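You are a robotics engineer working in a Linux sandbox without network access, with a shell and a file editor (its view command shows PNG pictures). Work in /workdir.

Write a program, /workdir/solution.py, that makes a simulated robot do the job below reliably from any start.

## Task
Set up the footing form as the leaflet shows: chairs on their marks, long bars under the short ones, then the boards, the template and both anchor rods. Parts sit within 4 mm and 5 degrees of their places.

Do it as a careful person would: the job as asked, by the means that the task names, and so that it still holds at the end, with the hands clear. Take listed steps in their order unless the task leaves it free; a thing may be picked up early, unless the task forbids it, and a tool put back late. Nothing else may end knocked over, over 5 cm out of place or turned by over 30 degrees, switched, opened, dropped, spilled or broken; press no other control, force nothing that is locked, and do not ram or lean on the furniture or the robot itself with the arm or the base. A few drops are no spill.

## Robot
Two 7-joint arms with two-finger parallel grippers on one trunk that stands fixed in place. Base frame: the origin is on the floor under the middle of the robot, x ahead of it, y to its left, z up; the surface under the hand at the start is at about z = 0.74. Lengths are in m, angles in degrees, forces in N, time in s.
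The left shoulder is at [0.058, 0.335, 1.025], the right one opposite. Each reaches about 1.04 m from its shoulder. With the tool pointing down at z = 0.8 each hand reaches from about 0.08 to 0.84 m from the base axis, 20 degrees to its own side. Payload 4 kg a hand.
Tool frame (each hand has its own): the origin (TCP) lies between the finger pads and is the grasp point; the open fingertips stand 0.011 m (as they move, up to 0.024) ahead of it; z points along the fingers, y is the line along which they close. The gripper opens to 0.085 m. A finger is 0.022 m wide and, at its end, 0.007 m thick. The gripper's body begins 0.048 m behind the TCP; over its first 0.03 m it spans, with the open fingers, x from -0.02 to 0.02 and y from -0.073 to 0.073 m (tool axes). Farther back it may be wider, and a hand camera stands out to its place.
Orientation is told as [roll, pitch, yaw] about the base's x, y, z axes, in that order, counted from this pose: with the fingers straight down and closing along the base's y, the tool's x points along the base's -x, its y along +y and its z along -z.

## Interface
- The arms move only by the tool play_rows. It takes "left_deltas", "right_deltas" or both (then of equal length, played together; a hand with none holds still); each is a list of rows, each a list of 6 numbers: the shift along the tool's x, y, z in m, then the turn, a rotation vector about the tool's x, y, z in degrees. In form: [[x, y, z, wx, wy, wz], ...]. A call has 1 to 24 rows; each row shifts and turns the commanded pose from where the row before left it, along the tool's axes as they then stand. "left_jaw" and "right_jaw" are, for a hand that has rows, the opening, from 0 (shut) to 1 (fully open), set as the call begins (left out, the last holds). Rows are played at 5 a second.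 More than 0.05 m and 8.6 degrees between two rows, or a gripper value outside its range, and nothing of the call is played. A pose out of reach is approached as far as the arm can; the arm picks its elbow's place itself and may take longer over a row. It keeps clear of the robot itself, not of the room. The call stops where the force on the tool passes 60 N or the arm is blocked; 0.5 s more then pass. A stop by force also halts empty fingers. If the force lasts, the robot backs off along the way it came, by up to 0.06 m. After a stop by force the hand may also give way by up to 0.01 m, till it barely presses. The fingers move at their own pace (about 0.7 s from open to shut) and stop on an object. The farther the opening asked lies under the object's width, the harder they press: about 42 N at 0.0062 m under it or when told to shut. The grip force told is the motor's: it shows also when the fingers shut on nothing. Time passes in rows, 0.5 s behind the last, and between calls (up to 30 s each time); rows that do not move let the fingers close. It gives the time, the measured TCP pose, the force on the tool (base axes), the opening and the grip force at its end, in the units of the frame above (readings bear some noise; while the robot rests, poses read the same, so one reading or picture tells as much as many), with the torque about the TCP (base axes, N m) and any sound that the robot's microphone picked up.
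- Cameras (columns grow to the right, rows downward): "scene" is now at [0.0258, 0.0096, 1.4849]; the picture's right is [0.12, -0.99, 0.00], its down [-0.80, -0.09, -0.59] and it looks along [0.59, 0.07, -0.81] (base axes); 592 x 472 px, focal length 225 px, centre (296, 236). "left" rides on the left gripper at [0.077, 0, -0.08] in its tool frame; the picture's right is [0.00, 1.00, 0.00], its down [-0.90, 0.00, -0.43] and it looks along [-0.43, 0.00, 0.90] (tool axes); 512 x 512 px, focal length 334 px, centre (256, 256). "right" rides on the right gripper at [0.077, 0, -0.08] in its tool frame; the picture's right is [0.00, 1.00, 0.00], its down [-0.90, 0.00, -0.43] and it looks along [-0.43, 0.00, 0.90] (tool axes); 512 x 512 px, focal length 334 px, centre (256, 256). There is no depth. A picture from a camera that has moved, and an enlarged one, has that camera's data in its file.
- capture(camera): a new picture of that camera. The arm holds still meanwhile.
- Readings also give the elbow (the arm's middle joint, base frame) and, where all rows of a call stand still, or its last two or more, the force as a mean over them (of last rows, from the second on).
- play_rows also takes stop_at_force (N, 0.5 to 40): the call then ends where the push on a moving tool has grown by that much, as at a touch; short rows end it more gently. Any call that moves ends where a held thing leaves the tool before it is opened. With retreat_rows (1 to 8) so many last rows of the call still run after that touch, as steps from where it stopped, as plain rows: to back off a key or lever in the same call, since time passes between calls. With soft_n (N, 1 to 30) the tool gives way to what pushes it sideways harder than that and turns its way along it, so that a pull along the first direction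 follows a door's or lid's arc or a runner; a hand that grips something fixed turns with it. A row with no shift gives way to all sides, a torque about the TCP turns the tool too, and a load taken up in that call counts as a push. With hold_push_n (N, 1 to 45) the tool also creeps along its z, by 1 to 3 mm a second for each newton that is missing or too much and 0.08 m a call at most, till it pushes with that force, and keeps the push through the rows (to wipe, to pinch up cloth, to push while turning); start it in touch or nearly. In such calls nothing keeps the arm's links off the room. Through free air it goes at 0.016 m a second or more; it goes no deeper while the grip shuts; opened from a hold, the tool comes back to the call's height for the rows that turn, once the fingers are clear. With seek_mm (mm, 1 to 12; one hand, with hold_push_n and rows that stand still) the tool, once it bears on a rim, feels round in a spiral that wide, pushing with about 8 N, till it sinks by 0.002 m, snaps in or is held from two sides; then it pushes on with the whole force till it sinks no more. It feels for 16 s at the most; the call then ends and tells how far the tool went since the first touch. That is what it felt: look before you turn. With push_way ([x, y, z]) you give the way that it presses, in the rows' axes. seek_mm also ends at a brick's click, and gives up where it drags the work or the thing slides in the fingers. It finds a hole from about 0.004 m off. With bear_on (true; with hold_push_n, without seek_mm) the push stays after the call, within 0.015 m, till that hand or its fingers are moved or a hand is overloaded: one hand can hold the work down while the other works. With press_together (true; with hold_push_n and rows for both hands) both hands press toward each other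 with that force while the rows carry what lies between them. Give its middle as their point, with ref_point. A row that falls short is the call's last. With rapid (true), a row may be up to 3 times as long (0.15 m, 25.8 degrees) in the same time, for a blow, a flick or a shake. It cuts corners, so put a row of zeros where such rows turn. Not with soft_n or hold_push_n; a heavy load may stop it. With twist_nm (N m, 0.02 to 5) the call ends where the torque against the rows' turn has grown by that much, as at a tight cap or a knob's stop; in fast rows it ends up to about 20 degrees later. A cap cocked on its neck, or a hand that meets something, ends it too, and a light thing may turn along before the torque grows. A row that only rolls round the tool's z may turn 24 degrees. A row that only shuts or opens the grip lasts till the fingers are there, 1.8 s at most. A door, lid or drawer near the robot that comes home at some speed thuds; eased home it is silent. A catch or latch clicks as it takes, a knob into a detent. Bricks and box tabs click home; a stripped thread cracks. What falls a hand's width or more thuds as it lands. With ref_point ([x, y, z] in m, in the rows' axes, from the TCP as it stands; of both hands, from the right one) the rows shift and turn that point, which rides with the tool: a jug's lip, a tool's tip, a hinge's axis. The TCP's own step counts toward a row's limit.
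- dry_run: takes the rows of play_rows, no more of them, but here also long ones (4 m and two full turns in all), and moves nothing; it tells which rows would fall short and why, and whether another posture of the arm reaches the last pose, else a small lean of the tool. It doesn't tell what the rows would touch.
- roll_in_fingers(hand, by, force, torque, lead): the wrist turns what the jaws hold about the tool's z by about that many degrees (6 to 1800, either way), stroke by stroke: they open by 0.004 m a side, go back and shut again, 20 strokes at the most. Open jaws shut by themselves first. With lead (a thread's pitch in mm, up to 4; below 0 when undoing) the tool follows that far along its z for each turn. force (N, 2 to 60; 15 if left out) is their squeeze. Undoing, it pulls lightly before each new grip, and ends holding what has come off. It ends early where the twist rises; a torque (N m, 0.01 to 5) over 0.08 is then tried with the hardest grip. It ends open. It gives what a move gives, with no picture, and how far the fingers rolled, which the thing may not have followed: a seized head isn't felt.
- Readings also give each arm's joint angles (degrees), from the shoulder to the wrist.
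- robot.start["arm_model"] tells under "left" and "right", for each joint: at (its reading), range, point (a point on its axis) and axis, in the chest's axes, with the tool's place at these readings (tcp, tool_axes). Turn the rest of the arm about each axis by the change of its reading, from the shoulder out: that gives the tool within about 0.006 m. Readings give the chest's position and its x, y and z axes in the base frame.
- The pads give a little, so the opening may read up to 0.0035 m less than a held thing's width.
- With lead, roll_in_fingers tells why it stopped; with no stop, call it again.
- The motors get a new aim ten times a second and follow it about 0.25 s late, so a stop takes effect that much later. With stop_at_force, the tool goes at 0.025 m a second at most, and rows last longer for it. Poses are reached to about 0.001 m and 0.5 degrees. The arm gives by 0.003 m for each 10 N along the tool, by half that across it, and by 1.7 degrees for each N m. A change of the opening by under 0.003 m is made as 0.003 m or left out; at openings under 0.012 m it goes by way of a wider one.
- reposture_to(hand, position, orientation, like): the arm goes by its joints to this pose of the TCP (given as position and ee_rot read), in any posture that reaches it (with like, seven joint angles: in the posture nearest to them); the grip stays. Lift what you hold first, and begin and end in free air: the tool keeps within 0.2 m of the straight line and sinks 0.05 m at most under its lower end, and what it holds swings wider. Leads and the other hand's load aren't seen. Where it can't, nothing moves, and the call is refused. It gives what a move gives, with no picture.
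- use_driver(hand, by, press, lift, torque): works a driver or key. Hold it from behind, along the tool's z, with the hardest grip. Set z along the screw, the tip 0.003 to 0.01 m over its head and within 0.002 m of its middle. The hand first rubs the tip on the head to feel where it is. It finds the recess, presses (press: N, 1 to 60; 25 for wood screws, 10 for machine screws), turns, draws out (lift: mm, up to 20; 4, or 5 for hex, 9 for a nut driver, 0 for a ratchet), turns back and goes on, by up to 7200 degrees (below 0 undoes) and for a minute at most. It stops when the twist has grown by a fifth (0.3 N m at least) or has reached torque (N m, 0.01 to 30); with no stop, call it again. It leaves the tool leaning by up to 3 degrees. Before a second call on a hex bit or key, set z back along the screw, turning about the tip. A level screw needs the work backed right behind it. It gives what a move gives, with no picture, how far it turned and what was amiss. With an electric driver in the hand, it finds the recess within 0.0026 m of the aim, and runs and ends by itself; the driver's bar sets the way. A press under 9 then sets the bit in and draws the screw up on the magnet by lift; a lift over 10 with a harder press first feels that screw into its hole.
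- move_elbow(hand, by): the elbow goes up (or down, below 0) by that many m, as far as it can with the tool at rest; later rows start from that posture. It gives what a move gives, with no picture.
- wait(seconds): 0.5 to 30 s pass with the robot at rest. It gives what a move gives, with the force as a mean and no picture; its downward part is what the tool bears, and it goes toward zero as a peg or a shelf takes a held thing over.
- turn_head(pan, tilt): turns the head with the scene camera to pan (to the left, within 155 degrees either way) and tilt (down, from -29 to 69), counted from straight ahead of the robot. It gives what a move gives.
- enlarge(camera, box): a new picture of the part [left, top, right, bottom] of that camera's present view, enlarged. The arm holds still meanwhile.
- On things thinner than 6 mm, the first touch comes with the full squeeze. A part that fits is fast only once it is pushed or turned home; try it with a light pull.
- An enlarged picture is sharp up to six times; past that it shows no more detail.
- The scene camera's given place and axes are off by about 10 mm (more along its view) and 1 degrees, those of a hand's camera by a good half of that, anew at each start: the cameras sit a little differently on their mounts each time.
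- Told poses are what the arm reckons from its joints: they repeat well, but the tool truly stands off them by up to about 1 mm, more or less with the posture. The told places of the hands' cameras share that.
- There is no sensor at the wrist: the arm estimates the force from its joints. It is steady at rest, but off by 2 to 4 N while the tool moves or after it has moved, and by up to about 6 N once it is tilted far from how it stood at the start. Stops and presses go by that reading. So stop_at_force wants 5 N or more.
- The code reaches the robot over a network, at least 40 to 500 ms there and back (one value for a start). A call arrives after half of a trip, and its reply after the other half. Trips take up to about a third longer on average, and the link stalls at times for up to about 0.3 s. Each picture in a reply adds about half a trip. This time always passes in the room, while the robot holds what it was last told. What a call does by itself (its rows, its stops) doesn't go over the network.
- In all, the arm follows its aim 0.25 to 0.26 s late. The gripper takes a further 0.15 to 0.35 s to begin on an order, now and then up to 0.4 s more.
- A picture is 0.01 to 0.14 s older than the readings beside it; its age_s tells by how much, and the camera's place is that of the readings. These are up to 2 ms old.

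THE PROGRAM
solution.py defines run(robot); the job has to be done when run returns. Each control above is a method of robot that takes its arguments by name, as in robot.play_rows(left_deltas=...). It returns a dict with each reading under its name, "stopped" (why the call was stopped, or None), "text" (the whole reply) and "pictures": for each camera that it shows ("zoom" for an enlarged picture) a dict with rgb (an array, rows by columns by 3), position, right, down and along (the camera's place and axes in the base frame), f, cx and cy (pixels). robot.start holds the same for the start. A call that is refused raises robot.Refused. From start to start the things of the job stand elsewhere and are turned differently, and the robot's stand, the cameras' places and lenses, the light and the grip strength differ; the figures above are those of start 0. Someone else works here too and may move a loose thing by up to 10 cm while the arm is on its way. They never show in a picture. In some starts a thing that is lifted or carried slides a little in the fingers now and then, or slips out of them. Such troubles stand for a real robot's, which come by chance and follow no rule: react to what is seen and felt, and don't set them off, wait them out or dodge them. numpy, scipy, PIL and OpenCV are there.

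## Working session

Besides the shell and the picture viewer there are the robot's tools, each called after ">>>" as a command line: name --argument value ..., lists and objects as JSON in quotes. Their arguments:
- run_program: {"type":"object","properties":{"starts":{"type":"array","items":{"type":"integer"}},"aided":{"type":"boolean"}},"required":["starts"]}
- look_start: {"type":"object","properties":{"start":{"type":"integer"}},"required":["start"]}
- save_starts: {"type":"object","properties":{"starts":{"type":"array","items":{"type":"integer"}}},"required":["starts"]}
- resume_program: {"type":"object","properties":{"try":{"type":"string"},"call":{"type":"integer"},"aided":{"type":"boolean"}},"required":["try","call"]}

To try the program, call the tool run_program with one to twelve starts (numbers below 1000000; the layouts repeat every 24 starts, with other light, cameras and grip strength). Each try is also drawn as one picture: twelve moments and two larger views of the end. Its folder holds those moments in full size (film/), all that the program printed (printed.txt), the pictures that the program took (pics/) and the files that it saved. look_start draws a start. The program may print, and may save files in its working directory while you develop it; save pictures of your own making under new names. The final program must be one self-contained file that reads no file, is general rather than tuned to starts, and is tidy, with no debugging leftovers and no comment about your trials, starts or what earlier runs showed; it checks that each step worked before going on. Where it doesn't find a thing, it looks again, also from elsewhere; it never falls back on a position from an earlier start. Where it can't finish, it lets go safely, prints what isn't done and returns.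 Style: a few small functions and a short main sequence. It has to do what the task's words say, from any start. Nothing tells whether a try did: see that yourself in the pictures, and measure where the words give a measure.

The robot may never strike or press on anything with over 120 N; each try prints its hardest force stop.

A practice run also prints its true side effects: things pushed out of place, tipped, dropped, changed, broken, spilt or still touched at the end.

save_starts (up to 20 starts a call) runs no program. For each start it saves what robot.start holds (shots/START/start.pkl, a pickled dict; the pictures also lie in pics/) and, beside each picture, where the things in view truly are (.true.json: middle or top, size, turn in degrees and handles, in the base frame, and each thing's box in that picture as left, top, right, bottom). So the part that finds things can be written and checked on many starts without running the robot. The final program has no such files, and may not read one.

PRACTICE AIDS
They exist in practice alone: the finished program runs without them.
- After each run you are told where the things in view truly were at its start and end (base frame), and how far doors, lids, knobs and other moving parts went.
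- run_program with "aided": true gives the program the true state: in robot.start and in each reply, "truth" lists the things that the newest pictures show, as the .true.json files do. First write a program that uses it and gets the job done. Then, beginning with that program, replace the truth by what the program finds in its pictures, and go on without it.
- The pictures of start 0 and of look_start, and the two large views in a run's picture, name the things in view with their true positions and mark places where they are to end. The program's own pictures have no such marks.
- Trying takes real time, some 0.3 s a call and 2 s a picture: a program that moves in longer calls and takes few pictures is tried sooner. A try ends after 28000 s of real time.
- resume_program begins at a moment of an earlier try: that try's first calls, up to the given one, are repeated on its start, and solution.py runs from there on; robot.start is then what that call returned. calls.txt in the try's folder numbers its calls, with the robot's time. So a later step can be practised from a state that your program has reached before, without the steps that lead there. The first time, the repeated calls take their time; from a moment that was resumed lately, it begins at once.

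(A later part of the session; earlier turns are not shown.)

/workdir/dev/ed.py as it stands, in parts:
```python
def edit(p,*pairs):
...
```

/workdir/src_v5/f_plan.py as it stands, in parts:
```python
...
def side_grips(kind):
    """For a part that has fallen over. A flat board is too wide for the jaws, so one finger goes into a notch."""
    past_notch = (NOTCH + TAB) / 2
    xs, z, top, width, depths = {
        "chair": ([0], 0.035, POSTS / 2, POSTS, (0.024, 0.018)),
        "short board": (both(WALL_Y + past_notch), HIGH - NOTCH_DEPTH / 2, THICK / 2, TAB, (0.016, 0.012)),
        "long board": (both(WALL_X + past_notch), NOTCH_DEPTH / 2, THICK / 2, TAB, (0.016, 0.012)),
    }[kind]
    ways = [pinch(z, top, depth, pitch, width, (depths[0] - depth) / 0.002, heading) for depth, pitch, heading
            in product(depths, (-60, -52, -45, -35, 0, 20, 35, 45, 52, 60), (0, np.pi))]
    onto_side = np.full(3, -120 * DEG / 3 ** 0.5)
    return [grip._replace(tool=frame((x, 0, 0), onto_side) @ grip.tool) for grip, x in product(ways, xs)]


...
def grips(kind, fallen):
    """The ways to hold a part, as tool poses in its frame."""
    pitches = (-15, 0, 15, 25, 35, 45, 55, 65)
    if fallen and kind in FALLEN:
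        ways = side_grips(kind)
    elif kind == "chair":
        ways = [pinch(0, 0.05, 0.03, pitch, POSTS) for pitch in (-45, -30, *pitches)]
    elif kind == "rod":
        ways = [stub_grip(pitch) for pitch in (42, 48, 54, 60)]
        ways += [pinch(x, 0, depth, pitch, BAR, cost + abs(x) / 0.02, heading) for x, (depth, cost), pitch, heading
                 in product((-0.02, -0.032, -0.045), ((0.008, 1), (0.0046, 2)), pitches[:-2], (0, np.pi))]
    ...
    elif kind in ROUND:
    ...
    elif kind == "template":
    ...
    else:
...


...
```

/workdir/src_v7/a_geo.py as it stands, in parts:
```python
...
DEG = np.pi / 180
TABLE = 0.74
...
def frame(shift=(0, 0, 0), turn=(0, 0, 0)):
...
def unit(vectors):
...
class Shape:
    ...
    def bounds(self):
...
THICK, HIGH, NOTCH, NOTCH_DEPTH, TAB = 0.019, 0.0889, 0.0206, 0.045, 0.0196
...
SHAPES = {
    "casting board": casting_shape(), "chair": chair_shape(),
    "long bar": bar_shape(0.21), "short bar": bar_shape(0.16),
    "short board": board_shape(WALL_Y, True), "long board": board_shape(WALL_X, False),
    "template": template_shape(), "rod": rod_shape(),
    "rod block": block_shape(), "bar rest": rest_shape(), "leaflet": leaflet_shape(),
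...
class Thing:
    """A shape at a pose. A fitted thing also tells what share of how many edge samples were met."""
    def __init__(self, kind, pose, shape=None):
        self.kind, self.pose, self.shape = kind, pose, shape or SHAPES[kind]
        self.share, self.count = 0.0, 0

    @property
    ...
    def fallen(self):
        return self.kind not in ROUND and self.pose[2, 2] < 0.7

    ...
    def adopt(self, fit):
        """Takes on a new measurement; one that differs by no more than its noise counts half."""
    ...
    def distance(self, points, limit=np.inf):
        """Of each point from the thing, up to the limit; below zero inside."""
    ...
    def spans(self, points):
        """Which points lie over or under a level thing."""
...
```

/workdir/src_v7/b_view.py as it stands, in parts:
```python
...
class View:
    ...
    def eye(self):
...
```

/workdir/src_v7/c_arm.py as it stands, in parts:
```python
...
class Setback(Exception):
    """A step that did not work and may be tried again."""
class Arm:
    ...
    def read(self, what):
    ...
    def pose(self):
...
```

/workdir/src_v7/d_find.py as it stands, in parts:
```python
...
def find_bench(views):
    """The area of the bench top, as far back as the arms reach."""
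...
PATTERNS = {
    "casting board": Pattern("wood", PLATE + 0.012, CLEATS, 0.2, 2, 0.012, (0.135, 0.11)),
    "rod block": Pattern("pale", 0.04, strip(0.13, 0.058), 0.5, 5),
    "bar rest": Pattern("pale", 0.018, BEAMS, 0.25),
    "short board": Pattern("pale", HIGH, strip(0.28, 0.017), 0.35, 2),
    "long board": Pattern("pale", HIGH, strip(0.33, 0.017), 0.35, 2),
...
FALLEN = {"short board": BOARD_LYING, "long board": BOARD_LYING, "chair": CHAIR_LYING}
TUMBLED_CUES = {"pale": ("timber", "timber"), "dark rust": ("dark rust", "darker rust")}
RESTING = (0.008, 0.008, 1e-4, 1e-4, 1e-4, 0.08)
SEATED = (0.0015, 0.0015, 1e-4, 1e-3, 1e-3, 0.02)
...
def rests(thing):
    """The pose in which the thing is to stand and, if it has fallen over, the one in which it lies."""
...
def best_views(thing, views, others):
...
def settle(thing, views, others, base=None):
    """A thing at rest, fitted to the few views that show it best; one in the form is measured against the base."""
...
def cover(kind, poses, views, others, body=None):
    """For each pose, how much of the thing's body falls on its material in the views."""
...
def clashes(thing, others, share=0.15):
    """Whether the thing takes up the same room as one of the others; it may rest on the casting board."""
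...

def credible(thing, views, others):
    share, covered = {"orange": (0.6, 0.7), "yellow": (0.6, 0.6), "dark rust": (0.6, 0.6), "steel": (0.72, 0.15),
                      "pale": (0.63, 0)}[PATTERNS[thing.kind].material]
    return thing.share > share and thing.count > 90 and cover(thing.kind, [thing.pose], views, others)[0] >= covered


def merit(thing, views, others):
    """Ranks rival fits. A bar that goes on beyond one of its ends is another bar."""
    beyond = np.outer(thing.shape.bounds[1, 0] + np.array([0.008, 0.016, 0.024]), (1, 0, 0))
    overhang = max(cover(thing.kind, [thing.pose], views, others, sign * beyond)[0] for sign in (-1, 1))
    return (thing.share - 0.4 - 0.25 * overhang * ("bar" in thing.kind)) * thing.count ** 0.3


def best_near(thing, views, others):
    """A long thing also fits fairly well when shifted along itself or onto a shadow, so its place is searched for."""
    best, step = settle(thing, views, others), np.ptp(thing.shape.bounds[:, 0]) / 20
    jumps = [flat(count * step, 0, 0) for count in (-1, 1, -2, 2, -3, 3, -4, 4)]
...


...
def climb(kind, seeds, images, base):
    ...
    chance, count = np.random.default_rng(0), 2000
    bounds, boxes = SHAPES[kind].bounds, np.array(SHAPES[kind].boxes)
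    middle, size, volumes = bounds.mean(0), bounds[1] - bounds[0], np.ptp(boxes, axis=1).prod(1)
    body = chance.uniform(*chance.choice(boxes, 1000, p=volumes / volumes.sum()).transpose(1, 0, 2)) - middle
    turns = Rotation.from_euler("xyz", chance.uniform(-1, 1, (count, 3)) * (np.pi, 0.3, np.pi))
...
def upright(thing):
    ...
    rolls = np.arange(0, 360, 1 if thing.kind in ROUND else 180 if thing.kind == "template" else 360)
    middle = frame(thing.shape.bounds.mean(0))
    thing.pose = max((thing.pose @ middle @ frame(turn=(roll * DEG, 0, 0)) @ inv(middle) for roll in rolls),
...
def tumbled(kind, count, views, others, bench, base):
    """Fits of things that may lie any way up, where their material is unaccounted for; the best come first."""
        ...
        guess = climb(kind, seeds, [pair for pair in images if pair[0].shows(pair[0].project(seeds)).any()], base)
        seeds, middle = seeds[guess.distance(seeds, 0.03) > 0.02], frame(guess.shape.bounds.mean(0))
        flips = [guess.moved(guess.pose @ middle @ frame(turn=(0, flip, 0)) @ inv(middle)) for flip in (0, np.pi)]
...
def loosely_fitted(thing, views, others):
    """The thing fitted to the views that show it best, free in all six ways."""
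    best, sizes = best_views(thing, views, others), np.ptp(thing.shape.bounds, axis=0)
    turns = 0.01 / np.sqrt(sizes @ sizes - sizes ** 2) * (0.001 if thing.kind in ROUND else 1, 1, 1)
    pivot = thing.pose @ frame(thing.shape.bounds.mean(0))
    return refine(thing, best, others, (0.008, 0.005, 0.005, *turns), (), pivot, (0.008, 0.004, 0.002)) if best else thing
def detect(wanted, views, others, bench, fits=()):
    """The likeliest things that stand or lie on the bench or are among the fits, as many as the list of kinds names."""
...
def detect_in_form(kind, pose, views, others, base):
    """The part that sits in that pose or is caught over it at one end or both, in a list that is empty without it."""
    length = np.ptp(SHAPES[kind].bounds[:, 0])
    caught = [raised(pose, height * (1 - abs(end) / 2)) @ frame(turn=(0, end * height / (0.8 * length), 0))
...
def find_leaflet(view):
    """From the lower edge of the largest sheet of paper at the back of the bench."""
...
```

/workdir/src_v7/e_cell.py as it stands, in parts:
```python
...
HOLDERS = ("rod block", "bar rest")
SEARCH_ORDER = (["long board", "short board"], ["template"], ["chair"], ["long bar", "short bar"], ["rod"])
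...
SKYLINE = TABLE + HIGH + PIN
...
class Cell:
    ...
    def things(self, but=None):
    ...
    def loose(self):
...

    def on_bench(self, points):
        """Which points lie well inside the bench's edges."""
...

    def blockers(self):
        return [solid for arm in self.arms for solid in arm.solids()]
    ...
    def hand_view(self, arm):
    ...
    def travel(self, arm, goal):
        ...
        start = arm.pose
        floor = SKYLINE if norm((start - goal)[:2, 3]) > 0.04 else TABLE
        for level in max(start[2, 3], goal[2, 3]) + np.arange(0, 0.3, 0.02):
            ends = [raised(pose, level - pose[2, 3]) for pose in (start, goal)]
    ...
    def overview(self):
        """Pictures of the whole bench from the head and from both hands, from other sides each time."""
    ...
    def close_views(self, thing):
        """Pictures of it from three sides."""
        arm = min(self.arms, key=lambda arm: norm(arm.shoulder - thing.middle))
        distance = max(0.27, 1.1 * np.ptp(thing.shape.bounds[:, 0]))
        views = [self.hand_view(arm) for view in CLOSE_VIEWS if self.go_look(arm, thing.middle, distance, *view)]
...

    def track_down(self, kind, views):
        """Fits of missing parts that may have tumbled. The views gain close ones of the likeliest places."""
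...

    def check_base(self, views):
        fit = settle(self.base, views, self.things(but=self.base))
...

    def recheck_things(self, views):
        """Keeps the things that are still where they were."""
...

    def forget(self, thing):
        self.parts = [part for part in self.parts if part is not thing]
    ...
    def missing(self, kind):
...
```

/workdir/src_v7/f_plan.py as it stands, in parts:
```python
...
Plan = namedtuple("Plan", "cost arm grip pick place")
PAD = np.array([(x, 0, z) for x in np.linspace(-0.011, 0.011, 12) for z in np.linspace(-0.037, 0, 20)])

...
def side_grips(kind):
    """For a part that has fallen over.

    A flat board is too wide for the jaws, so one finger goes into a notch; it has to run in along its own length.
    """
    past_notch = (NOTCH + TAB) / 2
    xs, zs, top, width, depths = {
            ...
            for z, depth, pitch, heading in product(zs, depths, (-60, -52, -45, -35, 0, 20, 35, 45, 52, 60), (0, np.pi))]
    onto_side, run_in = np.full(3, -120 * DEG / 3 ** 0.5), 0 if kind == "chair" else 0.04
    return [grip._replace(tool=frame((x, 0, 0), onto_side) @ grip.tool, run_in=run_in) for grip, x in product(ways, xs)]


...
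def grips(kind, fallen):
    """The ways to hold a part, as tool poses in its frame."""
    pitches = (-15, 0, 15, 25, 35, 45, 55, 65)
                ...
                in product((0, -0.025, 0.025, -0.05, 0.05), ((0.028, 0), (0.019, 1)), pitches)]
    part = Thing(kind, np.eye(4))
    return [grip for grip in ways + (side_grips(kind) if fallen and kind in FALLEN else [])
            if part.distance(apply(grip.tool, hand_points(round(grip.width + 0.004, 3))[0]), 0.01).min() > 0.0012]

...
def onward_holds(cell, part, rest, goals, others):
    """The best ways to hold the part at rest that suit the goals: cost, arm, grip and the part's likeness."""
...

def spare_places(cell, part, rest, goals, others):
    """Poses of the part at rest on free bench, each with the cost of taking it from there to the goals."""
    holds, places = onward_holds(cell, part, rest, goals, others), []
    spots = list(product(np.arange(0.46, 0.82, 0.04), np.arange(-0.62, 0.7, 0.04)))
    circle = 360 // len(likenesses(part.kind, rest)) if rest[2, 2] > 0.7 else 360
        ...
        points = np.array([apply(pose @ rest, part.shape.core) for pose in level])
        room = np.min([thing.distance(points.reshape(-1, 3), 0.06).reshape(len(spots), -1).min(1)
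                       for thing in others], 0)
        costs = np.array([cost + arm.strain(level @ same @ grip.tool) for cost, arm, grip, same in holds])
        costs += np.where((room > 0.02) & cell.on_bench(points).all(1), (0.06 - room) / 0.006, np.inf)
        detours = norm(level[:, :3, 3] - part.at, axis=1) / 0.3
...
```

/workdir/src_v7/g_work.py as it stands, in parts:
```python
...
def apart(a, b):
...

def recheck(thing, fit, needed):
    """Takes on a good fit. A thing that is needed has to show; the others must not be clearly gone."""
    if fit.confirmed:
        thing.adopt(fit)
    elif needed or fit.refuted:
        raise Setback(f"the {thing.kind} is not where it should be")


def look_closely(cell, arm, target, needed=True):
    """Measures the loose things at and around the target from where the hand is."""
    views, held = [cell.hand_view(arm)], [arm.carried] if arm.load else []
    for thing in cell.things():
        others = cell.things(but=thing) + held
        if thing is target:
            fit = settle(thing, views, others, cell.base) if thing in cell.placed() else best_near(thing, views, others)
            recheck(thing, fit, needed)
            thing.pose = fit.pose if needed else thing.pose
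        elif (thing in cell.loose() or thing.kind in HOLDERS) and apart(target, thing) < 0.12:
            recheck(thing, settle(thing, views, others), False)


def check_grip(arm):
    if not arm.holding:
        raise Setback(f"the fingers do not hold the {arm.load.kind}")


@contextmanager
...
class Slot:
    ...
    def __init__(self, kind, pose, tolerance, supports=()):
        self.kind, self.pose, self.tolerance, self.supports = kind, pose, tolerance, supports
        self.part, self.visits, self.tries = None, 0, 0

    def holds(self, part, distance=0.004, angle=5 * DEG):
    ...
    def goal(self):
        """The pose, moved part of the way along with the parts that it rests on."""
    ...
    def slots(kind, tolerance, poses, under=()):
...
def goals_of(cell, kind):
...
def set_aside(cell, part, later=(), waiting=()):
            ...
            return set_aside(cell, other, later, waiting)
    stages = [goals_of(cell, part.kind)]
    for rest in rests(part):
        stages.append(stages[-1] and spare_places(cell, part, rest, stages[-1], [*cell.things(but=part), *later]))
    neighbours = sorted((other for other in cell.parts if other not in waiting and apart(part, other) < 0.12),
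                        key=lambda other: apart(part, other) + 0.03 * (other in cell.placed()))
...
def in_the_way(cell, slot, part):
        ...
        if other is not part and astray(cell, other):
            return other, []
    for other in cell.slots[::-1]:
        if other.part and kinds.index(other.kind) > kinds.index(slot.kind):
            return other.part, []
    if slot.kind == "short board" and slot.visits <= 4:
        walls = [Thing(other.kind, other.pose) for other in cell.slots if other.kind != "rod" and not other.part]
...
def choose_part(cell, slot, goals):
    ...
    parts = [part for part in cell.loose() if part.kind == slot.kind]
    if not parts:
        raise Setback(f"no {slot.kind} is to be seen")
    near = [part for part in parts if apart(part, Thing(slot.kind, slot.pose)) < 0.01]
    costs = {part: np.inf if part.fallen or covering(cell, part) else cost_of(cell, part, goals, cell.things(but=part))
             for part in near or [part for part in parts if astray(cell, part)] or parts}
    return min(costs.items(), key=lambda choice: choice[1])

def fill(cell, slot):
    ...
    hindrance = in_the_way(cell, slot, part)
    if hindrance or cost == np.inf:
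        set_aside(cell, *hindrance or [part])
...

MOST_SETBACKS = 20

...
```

```bash
cd /workdir; cat > /tmp/e1.py <<'EOF'
exec(open('dev/ed.py').read())
edit('src/a_geo.py',
('''        self.share, self.count = 0.0, 0
''','''        self.share, self.count, self.doubts = 0.0, 0, 0
'''),
('self.pose[2, 2] < 0.7','self.pose[2, 2] < 0.95'),
)
edit('src/d_find.py',
('''np.ptp(thing.shape.bounds[:, 0]) / 20''','''thing.shape.size[0] / 20'''),
('''    bounds, boxes = SHAPES[kind].bounds, np.array(SHAPES[kind].boxes)
    middle, size, volumes = bounds.mean(0), bounds[1] - bounds[0], np.ptp(boxes, axis=1).prod(1)
''','''    middle, size, boxes = SHAPES[kind].middle, SHAPES[kind].size, np.array(SHAPES[kind].boxes)
    volumes = np.ptp(boxes, axis=1).prod(1)
'''),
('middle = frame(thing.shape.bounds.mean(0))','middle = frame(thing.shape.middle)'),
('frame(guess.shape.bounds.mean(0))','frame(guess.shape.middle)'),
('best_views(thing, views, others), np.ptp(thing.shape.bounds, axis=0)','best_views(thing, views, others), thing.shape.size'),
('thing.pose @ frame(thing.shape.bounds.mean(0))','thing.pose @ frame(thing.shape.middle)'),
('length = np.ptp(SHAPES[kind].bounds[:, 0])','length = SHAPES[kind].size[0]'),
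(('def credible','def merit'),'''def credible(thing, views, others):
    """Whether a fit is good enough for a new find. The casting board's dark grain looks much like a bar."""
    material = PATTERNS[thing.kind].material
    share, covered = CREDIBLE[material]
    if material == "dark rust" and any(other.kind == "casting board" and other.spans(thing.middle) for other in others):
        share = max(share, 0.4 + 1.85 / max(thing.count, 1) ** 0.3)
    return thing.share > share and thing.count > 90 and cover(thing.kind, [thing.pose], views, others)[0] >= covered


'''),
('''RESTING = (''','''CREDIBLE = {"orange": (0.6, 0.7), "yellow": (0.6, 0.6), "dark rust": (0.6, 0.6), "steel": (0.72, 0.15), "pale": (0.63, 0)}
RESTING = ('''),
)
edit('src/e_cell.py',
(('    def on_bench','    def blockers'),'''    def from_edge(self, points):
        """How far inside the bench's edges the points lie."""
        return np.minimum(points[..., :2] - self.bench[::2], self.bench[1::2] - points[..., :2]).min(-1)

'''),
('''floor = SKYLINE if norm((start - goal)[:2, 3]) > 0.04 else TABLE
        for level in max(start[2, 3], goal[2, 3]) + np.arange(0, 0.3, 0.02):''',
'''floor = TABLE + HIGH if norm((start - goal)[:2, 3]) > 0.04 else TABLE
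        for level in max(start[2, 3], goal[2, 3]) + np.arange(0, 0.3, 0.01):'''),
('1.1 * np.ptp(thing.shape.bounds[:, 0])','1.1 * thing.shape.size[0]'),
(('    def track_down','    def check_base'),''),
(('    def recheck_things','    def forget'),'''    def keep_what_shows(self, views):
        """Forgets the things that do not plainly show where they were."""
        placed = self.placed()
        for thing in [thing for thing in self.things() if thing.kind in PATTERNS and thing is not self.base]:
            fit = settle(thing, views, self.things(but=thing), self.base if thing in placed else None)
            if fit.confirmed and (thing in placed or credible(fit, views, self.things(but=thing))):
                thing.adopt(fit)
            else:
                self.forget(thing)

    def odd_fits(self, kind, views):
        """Fits of the missing parts of a kind that sit in the form, and of those that may have tumbled."""
        if not self.missing(kind):
            return [], []
        poses = [slot.pose for slot in self.slots if slot.kind == kind]
        return ([fit for pose in poses if not clashes(Thing(kind, pose), self.parts, 0.4)
                 for fit in detect_in_form(kind, pose, views, self.things(), self.base)],
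                tumbled(kind, self.missing(kind), views, self.things(), self.bench, self.base))

    def search(self, kinds, views):
        """The missing parts of these kinds. After a setback, the likeliest are first looked at from close by."""
        wanted, fits = [kind for kind in kinds for _ in range(self.missing(kind))], []
        if self.setbacks:
            odd = {kind: self.odd_fits(kind, views) for kind in kinds}
            fits = detect(wanted, views, self.things(), self.bench, [fit for a, b in odd.values() for fit in a + b])
            for kind in kinds:
                fits += [fit for fit in odd[kind][1][:self.missing(kind)] if not clashes(fit, fits)]
            for fit in fits:
                views += self.close_views(fit)
            fits += [fit for kind in kinds for group in self.odd_fits(kind, views) for fit in group]
        return detect(wanted, views, self.things(), self.bench, fits)

    def take_stock(self, views):
        """Brings what is known up to date with an overview. A placed part that is merely hidden still counts."""
        self.bench, placed = find_bench(views[:3]), self.placed()
        holders = [fixture for fixture in self.fixtures if fixture.kind in HOLDERS]
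        self.fixtures = [self.base, *find_leaflet(views[1]), *holders]
        self.keep_what_shows(views)
        for kind in HOLDERS:
            if all(fixture.kind != kind for fixture in self.fixtures):
                self.fixtures += detect([kind], views, self.things(), self.bench)
        for kinds in SEARCH_ORDER:
            self.parts += self.search(kinds, views)
            for part in placed:
                if part.kind in kinds and self.missing(part.kind) and not clashes(part, self.parts):
                    self.parts += [part] * (not settle(part, views, self.things(), self.base).refuted)
        for slot in self.slots:
            slot.part = next((part for part in self.parts if slot.holds(part)), None)

'''),
)
edit('src/f_plan.py',
('''    part = Thing(kind, np.eye(4))
    return [grip for grip in ways + (side_grips(kind) if fallen and kind in FALLEN else [])
''','''    if fallen and kind in FALLEN:
        ways = [grip._replace(run_in=0 if kind == "chair" else RUN_IN) for grip in ways + side_grips(kind)]
    part = Thing(kind, np.eye(4))
    return [grip for grip in ways
'''),
('''    onto_side, run_in = np.full(3, -120 * DEG / 3 ** 0.5), 0 if kind == "chair" else 0.04
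    return [grip._replace(tool=frame((x, 0, 0), onto_side) @ grip.tool, run_in=run_in) for grip, x in product(ways, xs)]
''','''    onto_side = np.full(3, -120 * DEG / 3 ** 0.5)
    return [grip._replace(tool=frame((x, 0, 0), onto_side) @ grip.tool) for grip, x in product(ways, xs)]
'''),
('''    """For a part that has fallen over.

    A flat board is too wide for the jaws, so one finger goes into a notch; it has to run in along its own length.
    """
''','''    """For a part that has fallen over. A flat board is too wide for the jaws, so one finger goes into a notch."""
'''),
('''    """The ways to hold a part, as tool poses in its frame."""''',
'''    """The ways to hold a part, as tool poses in its frame. At a fallen board the fingers run in lengthwise."""'''),
('''PAD = np.array''','''RUN_IN = 0.04
PAD = np.array'''),
('''        costs = np.array([cost + arm.strain''','''        room = np.minimum(room, 0.01 + cell.from_edge(points).min(1) / 3)
        costs = np.array([cost + arm.strain'''),
('np.where((room > 0.02) & cell.on_bench(points).all(1), (0.06 - room) / 0.006, np.inf)','np.where(room > 0.02, (0.06 - room) / 0.006, np.inf)'),
)
edit('src/g_work.py',
(('def recheck','def check_grip'),'''def recheck(thing, fit, needed):
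    """Takes on a good fit. A thing that is needed has to show; the others must not be clearly gone.

    A thing that two fresh surveys have found in its place after all is left to them.
    """
    if fit.confirmed:
        thing.adopt(fit)
    elif (needed or fit.refuted) and thing.doubts < 2:
        thing.doubts += 1
        raise Setback(f"the {thing.kind} is not where it should be")


def look_closely(cell, arm, target, needed=True):
    """Measures the loose things at and around the target that the hand's camera looks down on."""
    views, held = [cell.hand_view(arm)], [arm.carried] if arm.load else []
    for thing in cell.things():
        others, steep = cell.things(but=thing) + held, unit(views[0].eye - thing.middle)[2] > 0.55
        if thing is target:
            fit = settle(thing, views, others, cell.base) if thing in cell.placed() else best_near(thing, views, others)
            recheck(thing, fit, needed and not thing.fallen)
            thing.pose = fit.pose if needed and fit.confirmed else thing.pose
        elif steep and (thing in cell.loose() or thing.kind in HOLDERS) and apart(target, thing) < 0.12:
            recheck(thing, settle(thing, views, others), False)


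'''),
('''            return other, []
    for other in cell.slots[::-1]:
''','''            return other, []
    if part is None and slot.misses < 2:
        return None
    for other in cell.slots[::-1]:
'''),
('''    if slot.kind == "short board" and slot.visits <= 4:''','''    if part and slot.kind == "short board" and slot.visits <= 4:'''),
('''    if not parts:
        raise Setback(f"no {slot.kind} is to be seen")
''',''),
('''    return min(costs.items(), key=lambda choice: choice[1])''','''    return min(costs.items(), key=lambda choice: choice[1], default=(None, np.inf))'''),
('''    if hindrance or cost == np.inf:''','''    if not (part or hindrance):
        slot.misses += 1
        raise Setback(f"no {slot.kind} is to be seen")
    if hindrance or cost == np.inf:'''),
('self.part, self.visits, self.tries = None, 0, 0','self.part, self.visits, self.tries, self.misses = None, 0, 0, 0'),
('MOST_SETBACKS = 20','MOST_SETBACKS = 30'),
)
EOF
python3 /tmp/e1.py; grep -n "bench" src/e_cell.py | head -20; cat dev/par.sh; cat dev/t7.py; ls runs/023_start126/*.pkl | grep data; ls runs/023_start129/data*; cat dev/surveys.txt | head -3
```

```text
16:    """The robot, its cameras, and what is known to stand on the bench."""
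22:        self.base, self.fixtures, self.parts, self.slots, self.bench = None, [], [], [], WORKSPACE
35:        """How far inside the bench's edges the points lie."""
36:        return np.minimum(points[..., :2] - self.bench[::2], self.bench[1::2] - points[..., :2]).min(-1)
68:        """Takes the hand up, over everything that could stand on the bench, and down to the goal."""
113:        arm.tint, sightings = bench_tint(views), []
130:        self.tint = bench_tint(tiles)
146:        """Pictures of the whole bench from the head and from both hands, from other sides each time."""
185:                tumbled(kind, self.missing(kind), views, self.things(), self.bench, self.base))
192:            fits = detect(wanted, views, self.things(), self.bench, [fit for a, b in odd.values() for fit in a + b])
198:        return detect(wanted, views, self.things(), self.bench, fits)
202:        self.bench, placed = find_bench(views[:3]), self.placed()
208:                self.fixtures += detect([kind], views, self.things(), self.bench)
#!/bin/bash
# par.sh script args... : splits args over two processes
s=$1; shift; a=(); b=(); i=0
for x in "$@"; do if (( i++ % 2 )); then b+=($x); else a+=($x); fi; done
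export OMP_NUM_THREADS=1
python3 $s "${a[@]}" > /tmp/pa.txt 2>&1 & python3 $s "${b[@]}" > /tmp/pb.txt 2>&1; wait; cat /tmp/pa.txt /tmp/pb.txt
exec(open('dev/load.py').read())
def move_part(c,part,goals,put):
    P=plans(c,c.arms,part,goals,c.things(but=part),5); stage=put.__qualname__.startswith('set_aside')
    if stage or P[0].cost>9 or VERB: print('   STAGE' if stage else '  ',part.kind,'placed'*(part in c.placed()),'fallen'*bool(part.fallen),part.at.round(2),show_plan(P[0]))
    c.forget(part); c.parts.append(part)
    if stage: part.pose=lying_flat(part.moved(P[0].place.part)).pose
    else: part.pose=nearest_likeness(part.moved(P[0].place.part),put.__closure__[1].cell_contents.goal())
    return None,part
def inspect(c,arm,part,goal): part.pose=goal
Cell.close_views=lambda c,t:[]
VERB=False
if __name__=='__main__':
  for n in sys.argv[1:]:
    t1=time.time()
    if n.isdigit(): c=stock(int(n))
    else:
        c,vs,T=load(n); old=list(c.parts); c.take_stock(vs)
        for t in c.parts:
            if not any(t is o for o in old): print('   new',err(t,T),'up',t.pose[2,:3].round(2))
    print('layout',n,f'{time.time()-t1:.0f}s',[k for k in PARTS if c.missing(k)]); t1=time.time()
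    try: build(c)
    except Setback as e: print('  SETBACK',e)
    print(f'  plan {time.time()-t1:.0f}s')
runs/023_start126/data0.pkl
runs/023_start126/data1.pkl
runs/023_start126/data10.pkl
runs/023_start126/data11.pkl
runs/023_start126/data12.pkl
runs/023_start126/data13.pkl
runs/023_start126/data14.pkl
runs/023_start126/data15.pkl
runs/023_start126/data16.pkl
runs/023_start126/data17.pkl
runs/023_start126/data18.pkl
runs/023_start126/data19.pkl
runs/023_start126/data2.pkl
runs/023_start126/data3.pkl
runs/023_start126/data4.pkl
runs/023_start126/data5.pkl
runs/023_start126/data6.pkl
runs/023_start126/data7.pkl
runs/023_start126/data8.pkl
runs/023_start126/data9.pkl
runs/023_start129/data0.pkl
runs/023_start129/data1.pkl
runs/023_start129/data10.pkl
runs/023_start129/data11.pkl
runs/023_start129/data12.pkl
runs/023_start129/data13.pkl
runs/023_start129/data14.pkl
runs/023_start129/data15.pkl
runs/023_start129/data16.pkl
runs/023_start129/data17.pkl
runs/023_start129/data18.pkl
runs/023_start129/data19.pkl
runs/023_start129/data2.pkl
runs/023_start129/data3.pkl
runs/023_start129/data4.pkl
runs/023_start129/data5.pkl
runs/023_start129/data6.pkl
runs/023_start129/data7.pkl
runs/023_start129/data8.pkl
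runs/023_start129/data9.pkl
runs/012_start24
runs/012_start25
runs/013_start50
```

```bash
cd /workdir; time timeout 570 dev/par.sh dev/t7.py runs/023_start126/data5.pkl runs/023_start129/data6.pkl runs/023_start126/data7.pkl runs/023_start129/data8.pkl runs/023_start125/data2.pkl runs/023_start125/data3.pkl 2>&1 | cut -c1-200
```

```text
   new long board [ 1.1  0.6 -0.7] dy3.4 s0.91/795 up [-0.01 -0.24 -0.97]
   new long bar [  2.1 -13.1  -2. ] dy-0.6 s0.73/382 up [ 0.01 -0.    1.  ]
   new long bar [  5.4 -26.9 -29.7] dy-0.5 s0.75/306 up [-0. -0.  1.]
   new short bar [-54.8  47.7 -42.7] dy-89.5 s0.86/140 up [0. 0. 1.]
layout runs/023_start126/data5.pkl 118s []
   STAGE short board placed  [0.62 0.25 0.75] l 3.9 g[-3. 87.] [c0.0 lean15 tw12 L0.501 o37] [c3.9 lean15 tw-7 L0.610 o37]
   STAGE long board   [0.64 0.48 0.74] l 6.8 g[22. 87.] [c0.0 lean15 tw-15 L0.555 o37] [c6.1 lean15 tw10 L0.653 o37]
   STAGE long board   [0.74 0.5  0.74] l 6.8 g[22. 87.] [c0.0 lean15 tw10 L0.653 o37] [c6.1 lean15 tw10 L0.653 o37]
   STAGE long board   [0.74 0.5  0.74] l 6.8 g[22. 87.] [c0.0 lean15 tw10 L0.653 o37] [c6.1 lean15 tw10 L0.653 o37]
   STAGE long board   [0.74 0.5  0.74] l 6.8 g[22. 87.] [c0.0 lean15 tw10 L0.653 o37] [c6.1 lean15 tw10 L0.653 o37]
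   STAGE long board   [0.74 0.5  0.74] l 6.8 g[22. 87.] [c0.0 lean15 tw10 L0.653 o37] [c6.1 lean15 tw10 L0.653 o37]
   STAGE long board   [0.74 0.5  0.74] l 6.8 g[22. 87.] [c0.0 lean15 tw10 L0.653 o37] [c6.1 lean15 tw10 L0.653 o37]
   STAGE long board   [0.74 0.5  0.74] l 6.8 g[22. 87.] [c0.0 lean15 tw10 L0.653 o37] [c6.1 lean15 tw10 L0.653 o37]
   STAGE long board   [0.74 0.5  0.74] l 6.8 g[22. 87.] [c0.0 lean15 tw10 L0.653 o37] [c6.1 lean15 tw10 L0.653 o37]
   STAGE long board   [0.74 0.5  0.74] l 6.8 g[22. 87.] [c0.0 lean15 tw10 L0.653 o37] [c6.1 lean15 tw10 L0.653 o37]
   STAGE long board   [0.74 0.5  0.74] l 6.8 g[22. 87.] [c0.0 lean15 tw10 L0.653 o37] [c6.1 lean15 tw10 L0.653 o37]
  SETBACK the chair does not come to sit
  plan 169s
   new short board [ 0.4  1.3 -0.2] dy-0.6 s0.86/1193 up [ 0.  -0.6  0.8]
   new short bar [376.5 592.  -36.6] dy-2.6 s0.62/96 up [0.02 0.   1.  ]
layout runs/023_start126/data7.pkl 119s ['chair', 'long bar']
   STAGE long board   [0.64 0.48 0.74] l 3.8 g[-3. 87.] [c0.0 lean15 tw-16 L0.531 o37] [c3.8 lean15 tw53 L0.517 o37]
  SETBACK there is no way to move the long board
  plan 25s
   new long bar [1.4 0.6 1.2] dy0.2 s0.71/426 up [ 0. -0.  1.]
layout runs/023_start125/data2.pkl 35s []
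   STAGE rod   [ 0.66 -0.41  0.76] r 2.9 g[-16.  18.] [c0.1 lean8 tw-58 L0.597 o31] [c0.8 lean8 tw11 L0.652 o31]
   STAGE rod   [ 0.58 -0.43  0.76] r 4.9 g[-20.  16.] [c1.8 lean7 tw-117 L0.502 o31] [c0.9 lean7 tw-27 L0.623 o31]
  plan 25s
   new long board [-0.5 -0.  -1.6] dy0.7 s0.97/1240 up [-0.  1.  0.]
   new long board [-0.1  0.4 -1. ] dy-20.6 s0.93/1253 up [-0.26  0.92 -0.31]
   new short board [395.5 -26.   29.8] dy-85.9 s0.65/645 up [ 0.74 -0.54 -0.4 ]
layout runs/023_start129/data6.pkl 174s ['chair', 'long bar', 'short bar']
   STAGE long board  fallen [0.57 0.24 0.75] l 8.8 g[157.  30.] [c1.7 lean35 tw45 L0.486 o32] [c3.0 lean55 tw-68 L0.697 o32]
   STAGE long board  fallen [ 0.74 -0.05  0.82] r 11.1 g[-157.   30.] [c4.1 lean55 tw-123 L0.490 o32] [c5.0 lean55 tw-56 L0.488 o32]
  SETBACK there is no way to move the short board
  plan 32s
   new long bar [ -1.1 -32.9 -29.7] dy0.2 s0.82/224 up [-0.  0.  1.]
layout runs/023_start129/data8.pkl 118s ['chair', 'short bar']
   STAGE long board  fallen [ 0.74 -0.05  0.82] r 11.1 g[-157.   30.] [c4.1 lean55 tw-123 L0.489 o32] [c5.0 lean55 tw-56 L0.488 o32]
  SETBACK there is no way to move the long board
  plan 20s
   new long bar [-3.6  0.9  1.1] dy3.3 s0.74/361 up [0.14 0.01 0.99]
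layout runs/023_start125/data3.pkl 47s []
   STAGE rod   [ 0.66 -0.41  0.76] r 2.9 g[-16.  18.] [c0.1 lean8 tw-58 L0.598 o31] [c0.8 lean8 tw11 L0.652 o31]
   STAGE rod   [ 0.58 -0.43  0.76] r 4.9 g[-20.  16.] [c1.8 lean7 tw-117 L0.502 o31] [c0.9 lean7 tw-27 L0.623 o31]
  plan 27s
real	8m12.032s
user	13m6.893s
sys	0m2.104s
```

```bash
cd /workdir; grep -c "def search" src/e_cell.py; cat dev/t28.py; python3 dev/t28.py runs/023_start126/data5.pkl runs/023_start126/data7.pkl runs/023_start129/data6.pkl; ls -t /tmp/*.jpg | head -2
```

```text
1
exec(open('dev/load.py').read())
# form crops: scene tile + best hand views, for several pkls
rows=[]
for p in [a for a in sys.argv[1:] if a!='fit']:
    c,vs,T=load(p); P=c.base.at+(0,0,0.04)
    if 'fit' in sys.argv: c.take_stock(vs)
    ims=[]
    for v in sorted(vs,key=lambda v:norm((v.project(P)-v.centre)/v.centre))[:3]:
        im=overlay(v,c.parts if 'fit' in sys.argv else [],2,c.things()); ims.append(cv2.resize(im,(520,520),interpolation=cv2.INTER_AREA))
    rows.append(np.hstack(ims))
cv2.imwrite('/tmp/crop.jpg',np.vstack(rows))
/tmp/crop.jpg
/tmp/m.jpg
```

View /tmp/crop.jpg

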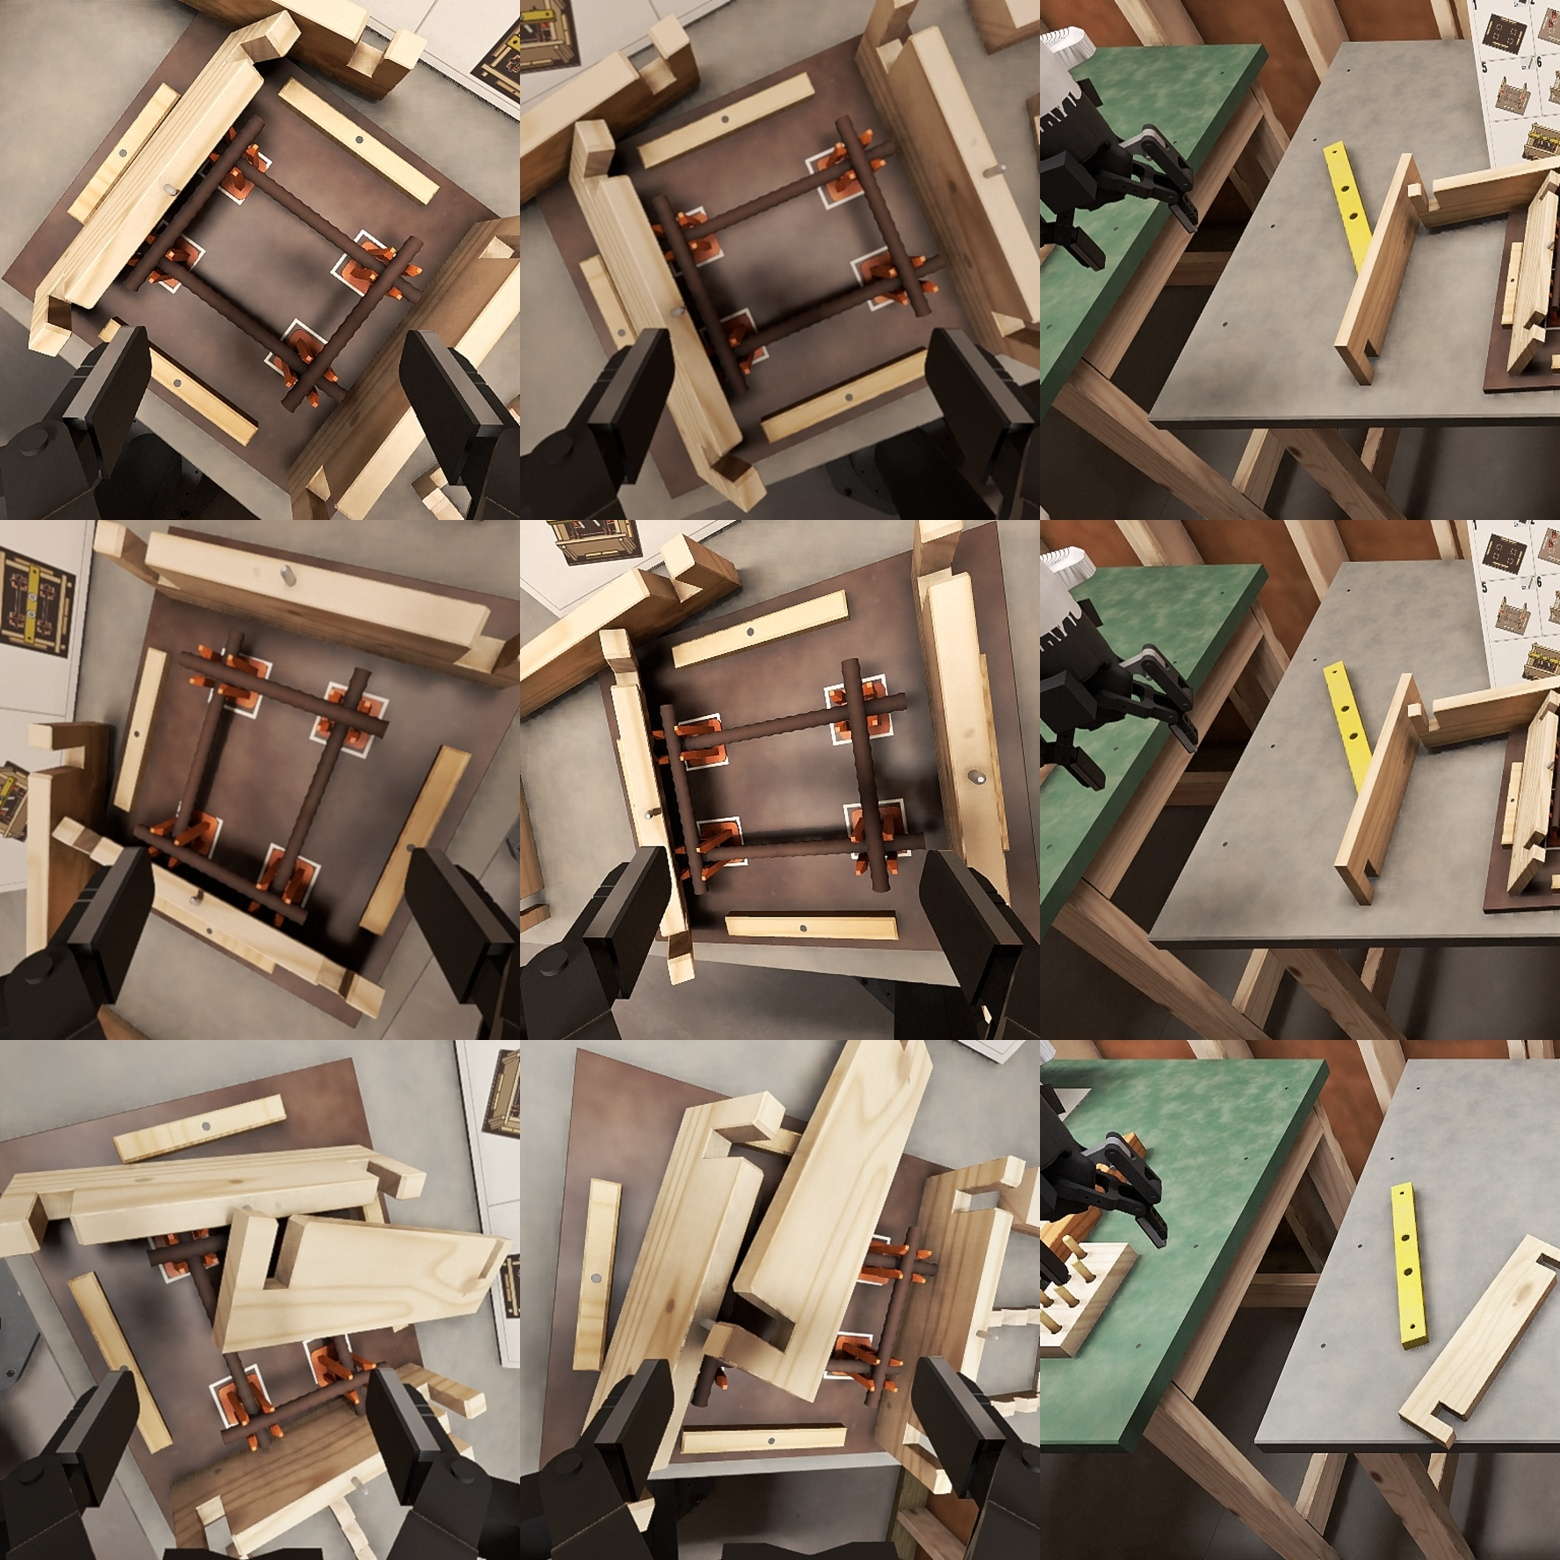

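```bash
cd /workdir; cat > /tmp/e2.py <<'EOF'
exec(open('dev/ed.py').read())
edit('src/f_plan.py',
('''def spare_places(cell, part, rest, goals, others):
    """Poses of the part at rest on free bench, each with the cost of taking it from there to the goals."""
    holds, places = onward_holds(cell, part, rest, goals, others), []
''','''def spare_places(cell, part, rest, goals, others, shunned=()):
    """Poses of the part at rest on free bench, well off the shunned things, and the cost of going on to the goals."""
    holds, places = onward_holds(cell, part, rest, goals, [other for other in others if other not in cell.loose()]), []
'''),
('''        room = np.min([thing.distance(points.reshape(-1, 3), 0.06).reshape(len(spots), -1).min(1)
                       for thing in others], 0)
''','''        room = np.min([thing.distance(points.reshape(-1, 3), 0.06 + more).reshape(len(spots), -1).min(1) - more
                       for thing in others for more in [0.1 * (thing in shunned)]], 0)
'''),
)
edit('src/g_work.py',
('''    stages = [goals_of(cell, part.kind)]
    for rest in rests(part):
        stages.append(stages[-1] and spare_places(cell, part, rest, stages[-1], [*cell.things(but=part), *later]))
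''','''    stages, around = [goals_of(cell, part.kind)], [*cell.things(but=part), *later]
    for rest in rests(part):
        stages.append(stages[-1] and spare_places(cell, part, rest, stages[-1], around, waiting))
'''),
)
EOF
python3 /tmp/e2.py; dev/build.sh
time timeout 570 dev/par.sh dev/t7.py $(seq 0 23) 2>&1 | grep -v "plan \|^layout" | cut -c1-160 | head -50
```

```text
   STAGE rod   [0.83 0.03 0.76] r 13.0 g[-17.  22.] [c9.0 lean34 tw87 L0.691 o21] [c0.9 lean18 tw-47 L0.536 o31]
   STAGE rod   [ 0.89 -0.37  0.76] r 24.5 g[ 2. 34.] [c8.0 lean31 tw-24 L0.657 o21] [c8.5 lean21 tw73 L0.613 o21]
   STAGE rod   [ 0.83 -0.56  0.76] r 6.1 g[-24.  18.] [c0.1 lean22 tw-13 L0.667 o31] [c4.1 lean22 tw108 L0.675 o31]
   STAGE rod   [ 0.85 -0.36  0.76] r 4.3 g[-25.  18.] [c0.5 lean28 tw32 L0.687 o31] [c0.8 lean28 tw-38 L0.589 o31]
   STAGE rod   [ 0.84 -0.45  0.76] r 7.6 g[-20.  16.] [c4.5 lean12 tw97 L0.726 o25] [c0.8 lean7 tw-27 L0.623 o31]
   STAGE rod   [ 0.82 -0.19  0.76] r 24.5 g[ 2. 34.] [c7.3 lean21 tw-10 L0.652 o21] [c9.1 lean21 tw64 L0.526 o21]
   STAGE rod   [ 0.85 -0.27  0.76] r 8.9 g[-24.  18.] [c1.2 lean24 tw28 L0.686 o31] [c5.7 lean24 tw-121 L0.684 o31]
   STAGE rod   [ 0.62 -0.43  0.76] r 6.8 g[-20.  16.] [c0.0 lean7 tw-30 L0.519 o31] [c4.6 lean7 tw124 L0.592 o31]
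   short bar   [ 0.87 -0.45  0.75] r 12.9 g[-9. 20.] [c11.0 lean45 tw74 L0.722 o37] [c0.1 lean45 tw-45 L0.565 o31]
   STAGE rod   [ 0.79 -0.42  0.76] r 7.0 g[-20.  16.] [c0.7 lean12 tw-15 L0.662 o31] [c4.1 lean7 tw-101 L0.672 o31]
   STAGE rod   [ 0.88 -0.15  0.76] r 13.0 g[-14.  22.] [c5.3 lean33 tw86 L0.715 o31] [c4.4 lean28 tw-62 L0.669 o31]
   long board   [0.71 0.32 0.74] l 23.0 g[-34.  95.] [c4.9 lean45 tw2 L0.400 o27] [c15.6 lean45 tw-83 L0.729 o37]
   STAGE rod   [ 0.62 -0.47  0.76] r 8.0 g[42.  9.] [c0.5 lean41 tw77 L0.473 o31] [c7.5 lean41 tw-107 L0.464 o31]
   STAGE rod   [ 0.59 -0.4   0.76] r 5.1 g[-20.  16.] [c0.0 lean7 tw-13 L0.474 o31] [c2.9 lean7 tw120 L0.625 o31]
   STAGE rod   [ 0.9  -0.33  0.76] r 25.1 g[ 2. 34.] [c8.4 lean31 tw-40 L0.680 o21] [c8.7 lean21 tw72 L0.648 o21]
   short board   [0.73 0.17 0.74] r 26.5 g[-31.  86.] [c0.3 lean45 tw-49 L0.657 o31] [c24.8 lean46 tw88 L0.729 o37]
   STAGE rod   [ 0.86 -0.45  0.76] r 5.9 g[-24.  18.] [c0.1 lean22 tw15 L0.667 o31] [c3.8 lean22 tw-107 L0.672 o31]
   STAGE rod   [ 0.66 -0.53  0.76] r 8.1 g[-41.  18.] [c0.0 lean8 tw28 L0.635 o31] [c4.1 lean8 tw110 L0.556 o31]
   long board   [0.67 0.29 0.74] l 25.7 g[-58.  96.] [c8.0 lean35 tw6 L0.383 o27] [c13.6 lean35 tw-83 L0.727 o37]
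   STAGE rod   [ 0.93 -0.25  0.76] r 14.9 g[-51.  22.] [c3.3 lean43 tw-75 L0.717 o25] [c7.1 lean42 tw-98 L0.528 o31]
   STAGE rod   [ 0.78 -0.31  0.76] r 27.2 g[ 2. 36.] [c8.8 lean12 tw-2 L0.667 o11] [c10.4 lean7 tw-12 L0.584 o21]
   short board   [0.61 0.27 0.74] l 14.8 g[-33.  96.] [c1.0 lean35 tw5 L0.350 o37] [c11.7 lean35 tw-85 L0.728 o37]
   STAGE rod   [ 0.86 -0.36  0.76] r 6.7 g[-24.  18.] [c0.2 lean22 tw34 L0.676 o31] [c4.5 lean22 tw108 L0.675 o31]
   STAGE rod   [ 0.53 -0.51  0.76] r 2.8 g[-16.  18.] [c0.0 lean8 tw-6 L0.484 o31] [c0.8 lean8 tw22 L0.648 o31]
   short bar   [ 0.92 -0.52  0.75] r 23.2 g[-9. 20.] [c21.4 lean45 tw53 L0.729 o49] [c0.1 lean45 tw-41 L0.497 o31]
   STAGE rod   [ 0.58 -0.43  0.76] r 5.1 g[-20.  16.] [c1.9 lean7 tw-117 L0.501 o31] [c1.0 lean7 tw-27 L0.623 o31]
   STAGE rod   [ 0.68 -0.41  0.76] r 15.3 g[-44.  22.] [c9.7 lean12 tw125 L0.665 o21] [c1.3 lean8 tw0 L0.667 o31]
   STAGE rod   [ 0.62 -0.41  0.76] r 6.6 g[-20.  16.] [c0.0 lean7 tw32 L0.515 o31] [c4.4 lean7 tw103 L0.539 o31]
   STAGE rod   [ 0.84 -0.2   0.76] r 8.1 g[-19.  22.] [c4.3 lean21 tw101 L0.686 o31] [c0.8 lean8 tw-6 L0.673 o31]
   STAGE rod   [ 0.52 -0.62  0.76] r 5.4 g[-20.  16.] [c0.0 lean7 tw-45 L0.498 o31] [c3.2 lean7 tw117 L0.632 o31]
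   STAGE rod   [0.83 0.04 0.76] r 12.4 g[-38.  22.] [c3.2 lean43 tw78 L0.717 o25] [c5.2 lean42 tw103 L0.582 o31]
   STAGE rod   [ 0.52 -0.38  0.75] r 3.3 g[-15.  19.] [c0.2 lean24 tw68 L0.412 o31] [c1.0 lean18 tw-18 L0.634 o31]
   STAGE rod   [ 0.84 -0.21  0.76] r 8.3 g[-24.  18.] [c1.9 lean22 tw-50 L0.692 o25] [c4.4 lean22 tw105 L0.664 o31]
   STAGE rod   [ 0.83 -0.25  0.76] r 7.0 g[-24.  18.] [c0.0 lean22 tw-6 L0.637 o31] [c5.0 lean22 tw112 L0.562 o31]
   STAGE rod   [ 0.78 -0.28  0.76] r 18.9 g[-35.  22.] [c10.5 lean38 tw5 L0.530 o21] [c4.7 lean32 tw109 L0.681 o31]
   STAGE rod   [ 0.83 -0.22  0.76] r 24.7 g[ 2. 34.] [c7.4 lean21 tw-2 L0.661 o21] [c9.4 lean21 tw36 L0.437 o21]
   STAGE rod   [ 0.84 -0.15  0.76] r 4.6 g[-25.  18.] [c0.4 lean28 tw-4 L0.683 o31] [c1.3 lean28 tw-23 L0.595 o31]
   STAGE rod   [ 0.6  -0.47  0.76] r 5.5 g[-20.  16.] [c0.1 lean7 tw-56 L0.521 o31] [c3.3 lean7 tw101 L0.656 o31]
   STAGE rod   [ 0.81 -0.2   0.76] r 25.1 g[ 2. 34.] [c7.3 lean21 tw-14 L0.646 o21] [c9.7 lean21 tw43 L0.499 o21]
   STAGE rod   [ 0.84 -0.16  0.76] r 13.8 g[-33.  22.] [c5.3 lean24 tw-42 L0.715 o21] [c4.9 lean22 tw93 L0.569 o31]
   STAGE rod   [ 0.82 -0.22  0.76] r 24.2 g[ 2. 34.] [c7.3 lean21 tw-10 L0.644 o21] [c8.8 lean21 tw35 L0.639 o21]
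real	3m12.061s
user	6m14.904s
sys	0m1.909s
```

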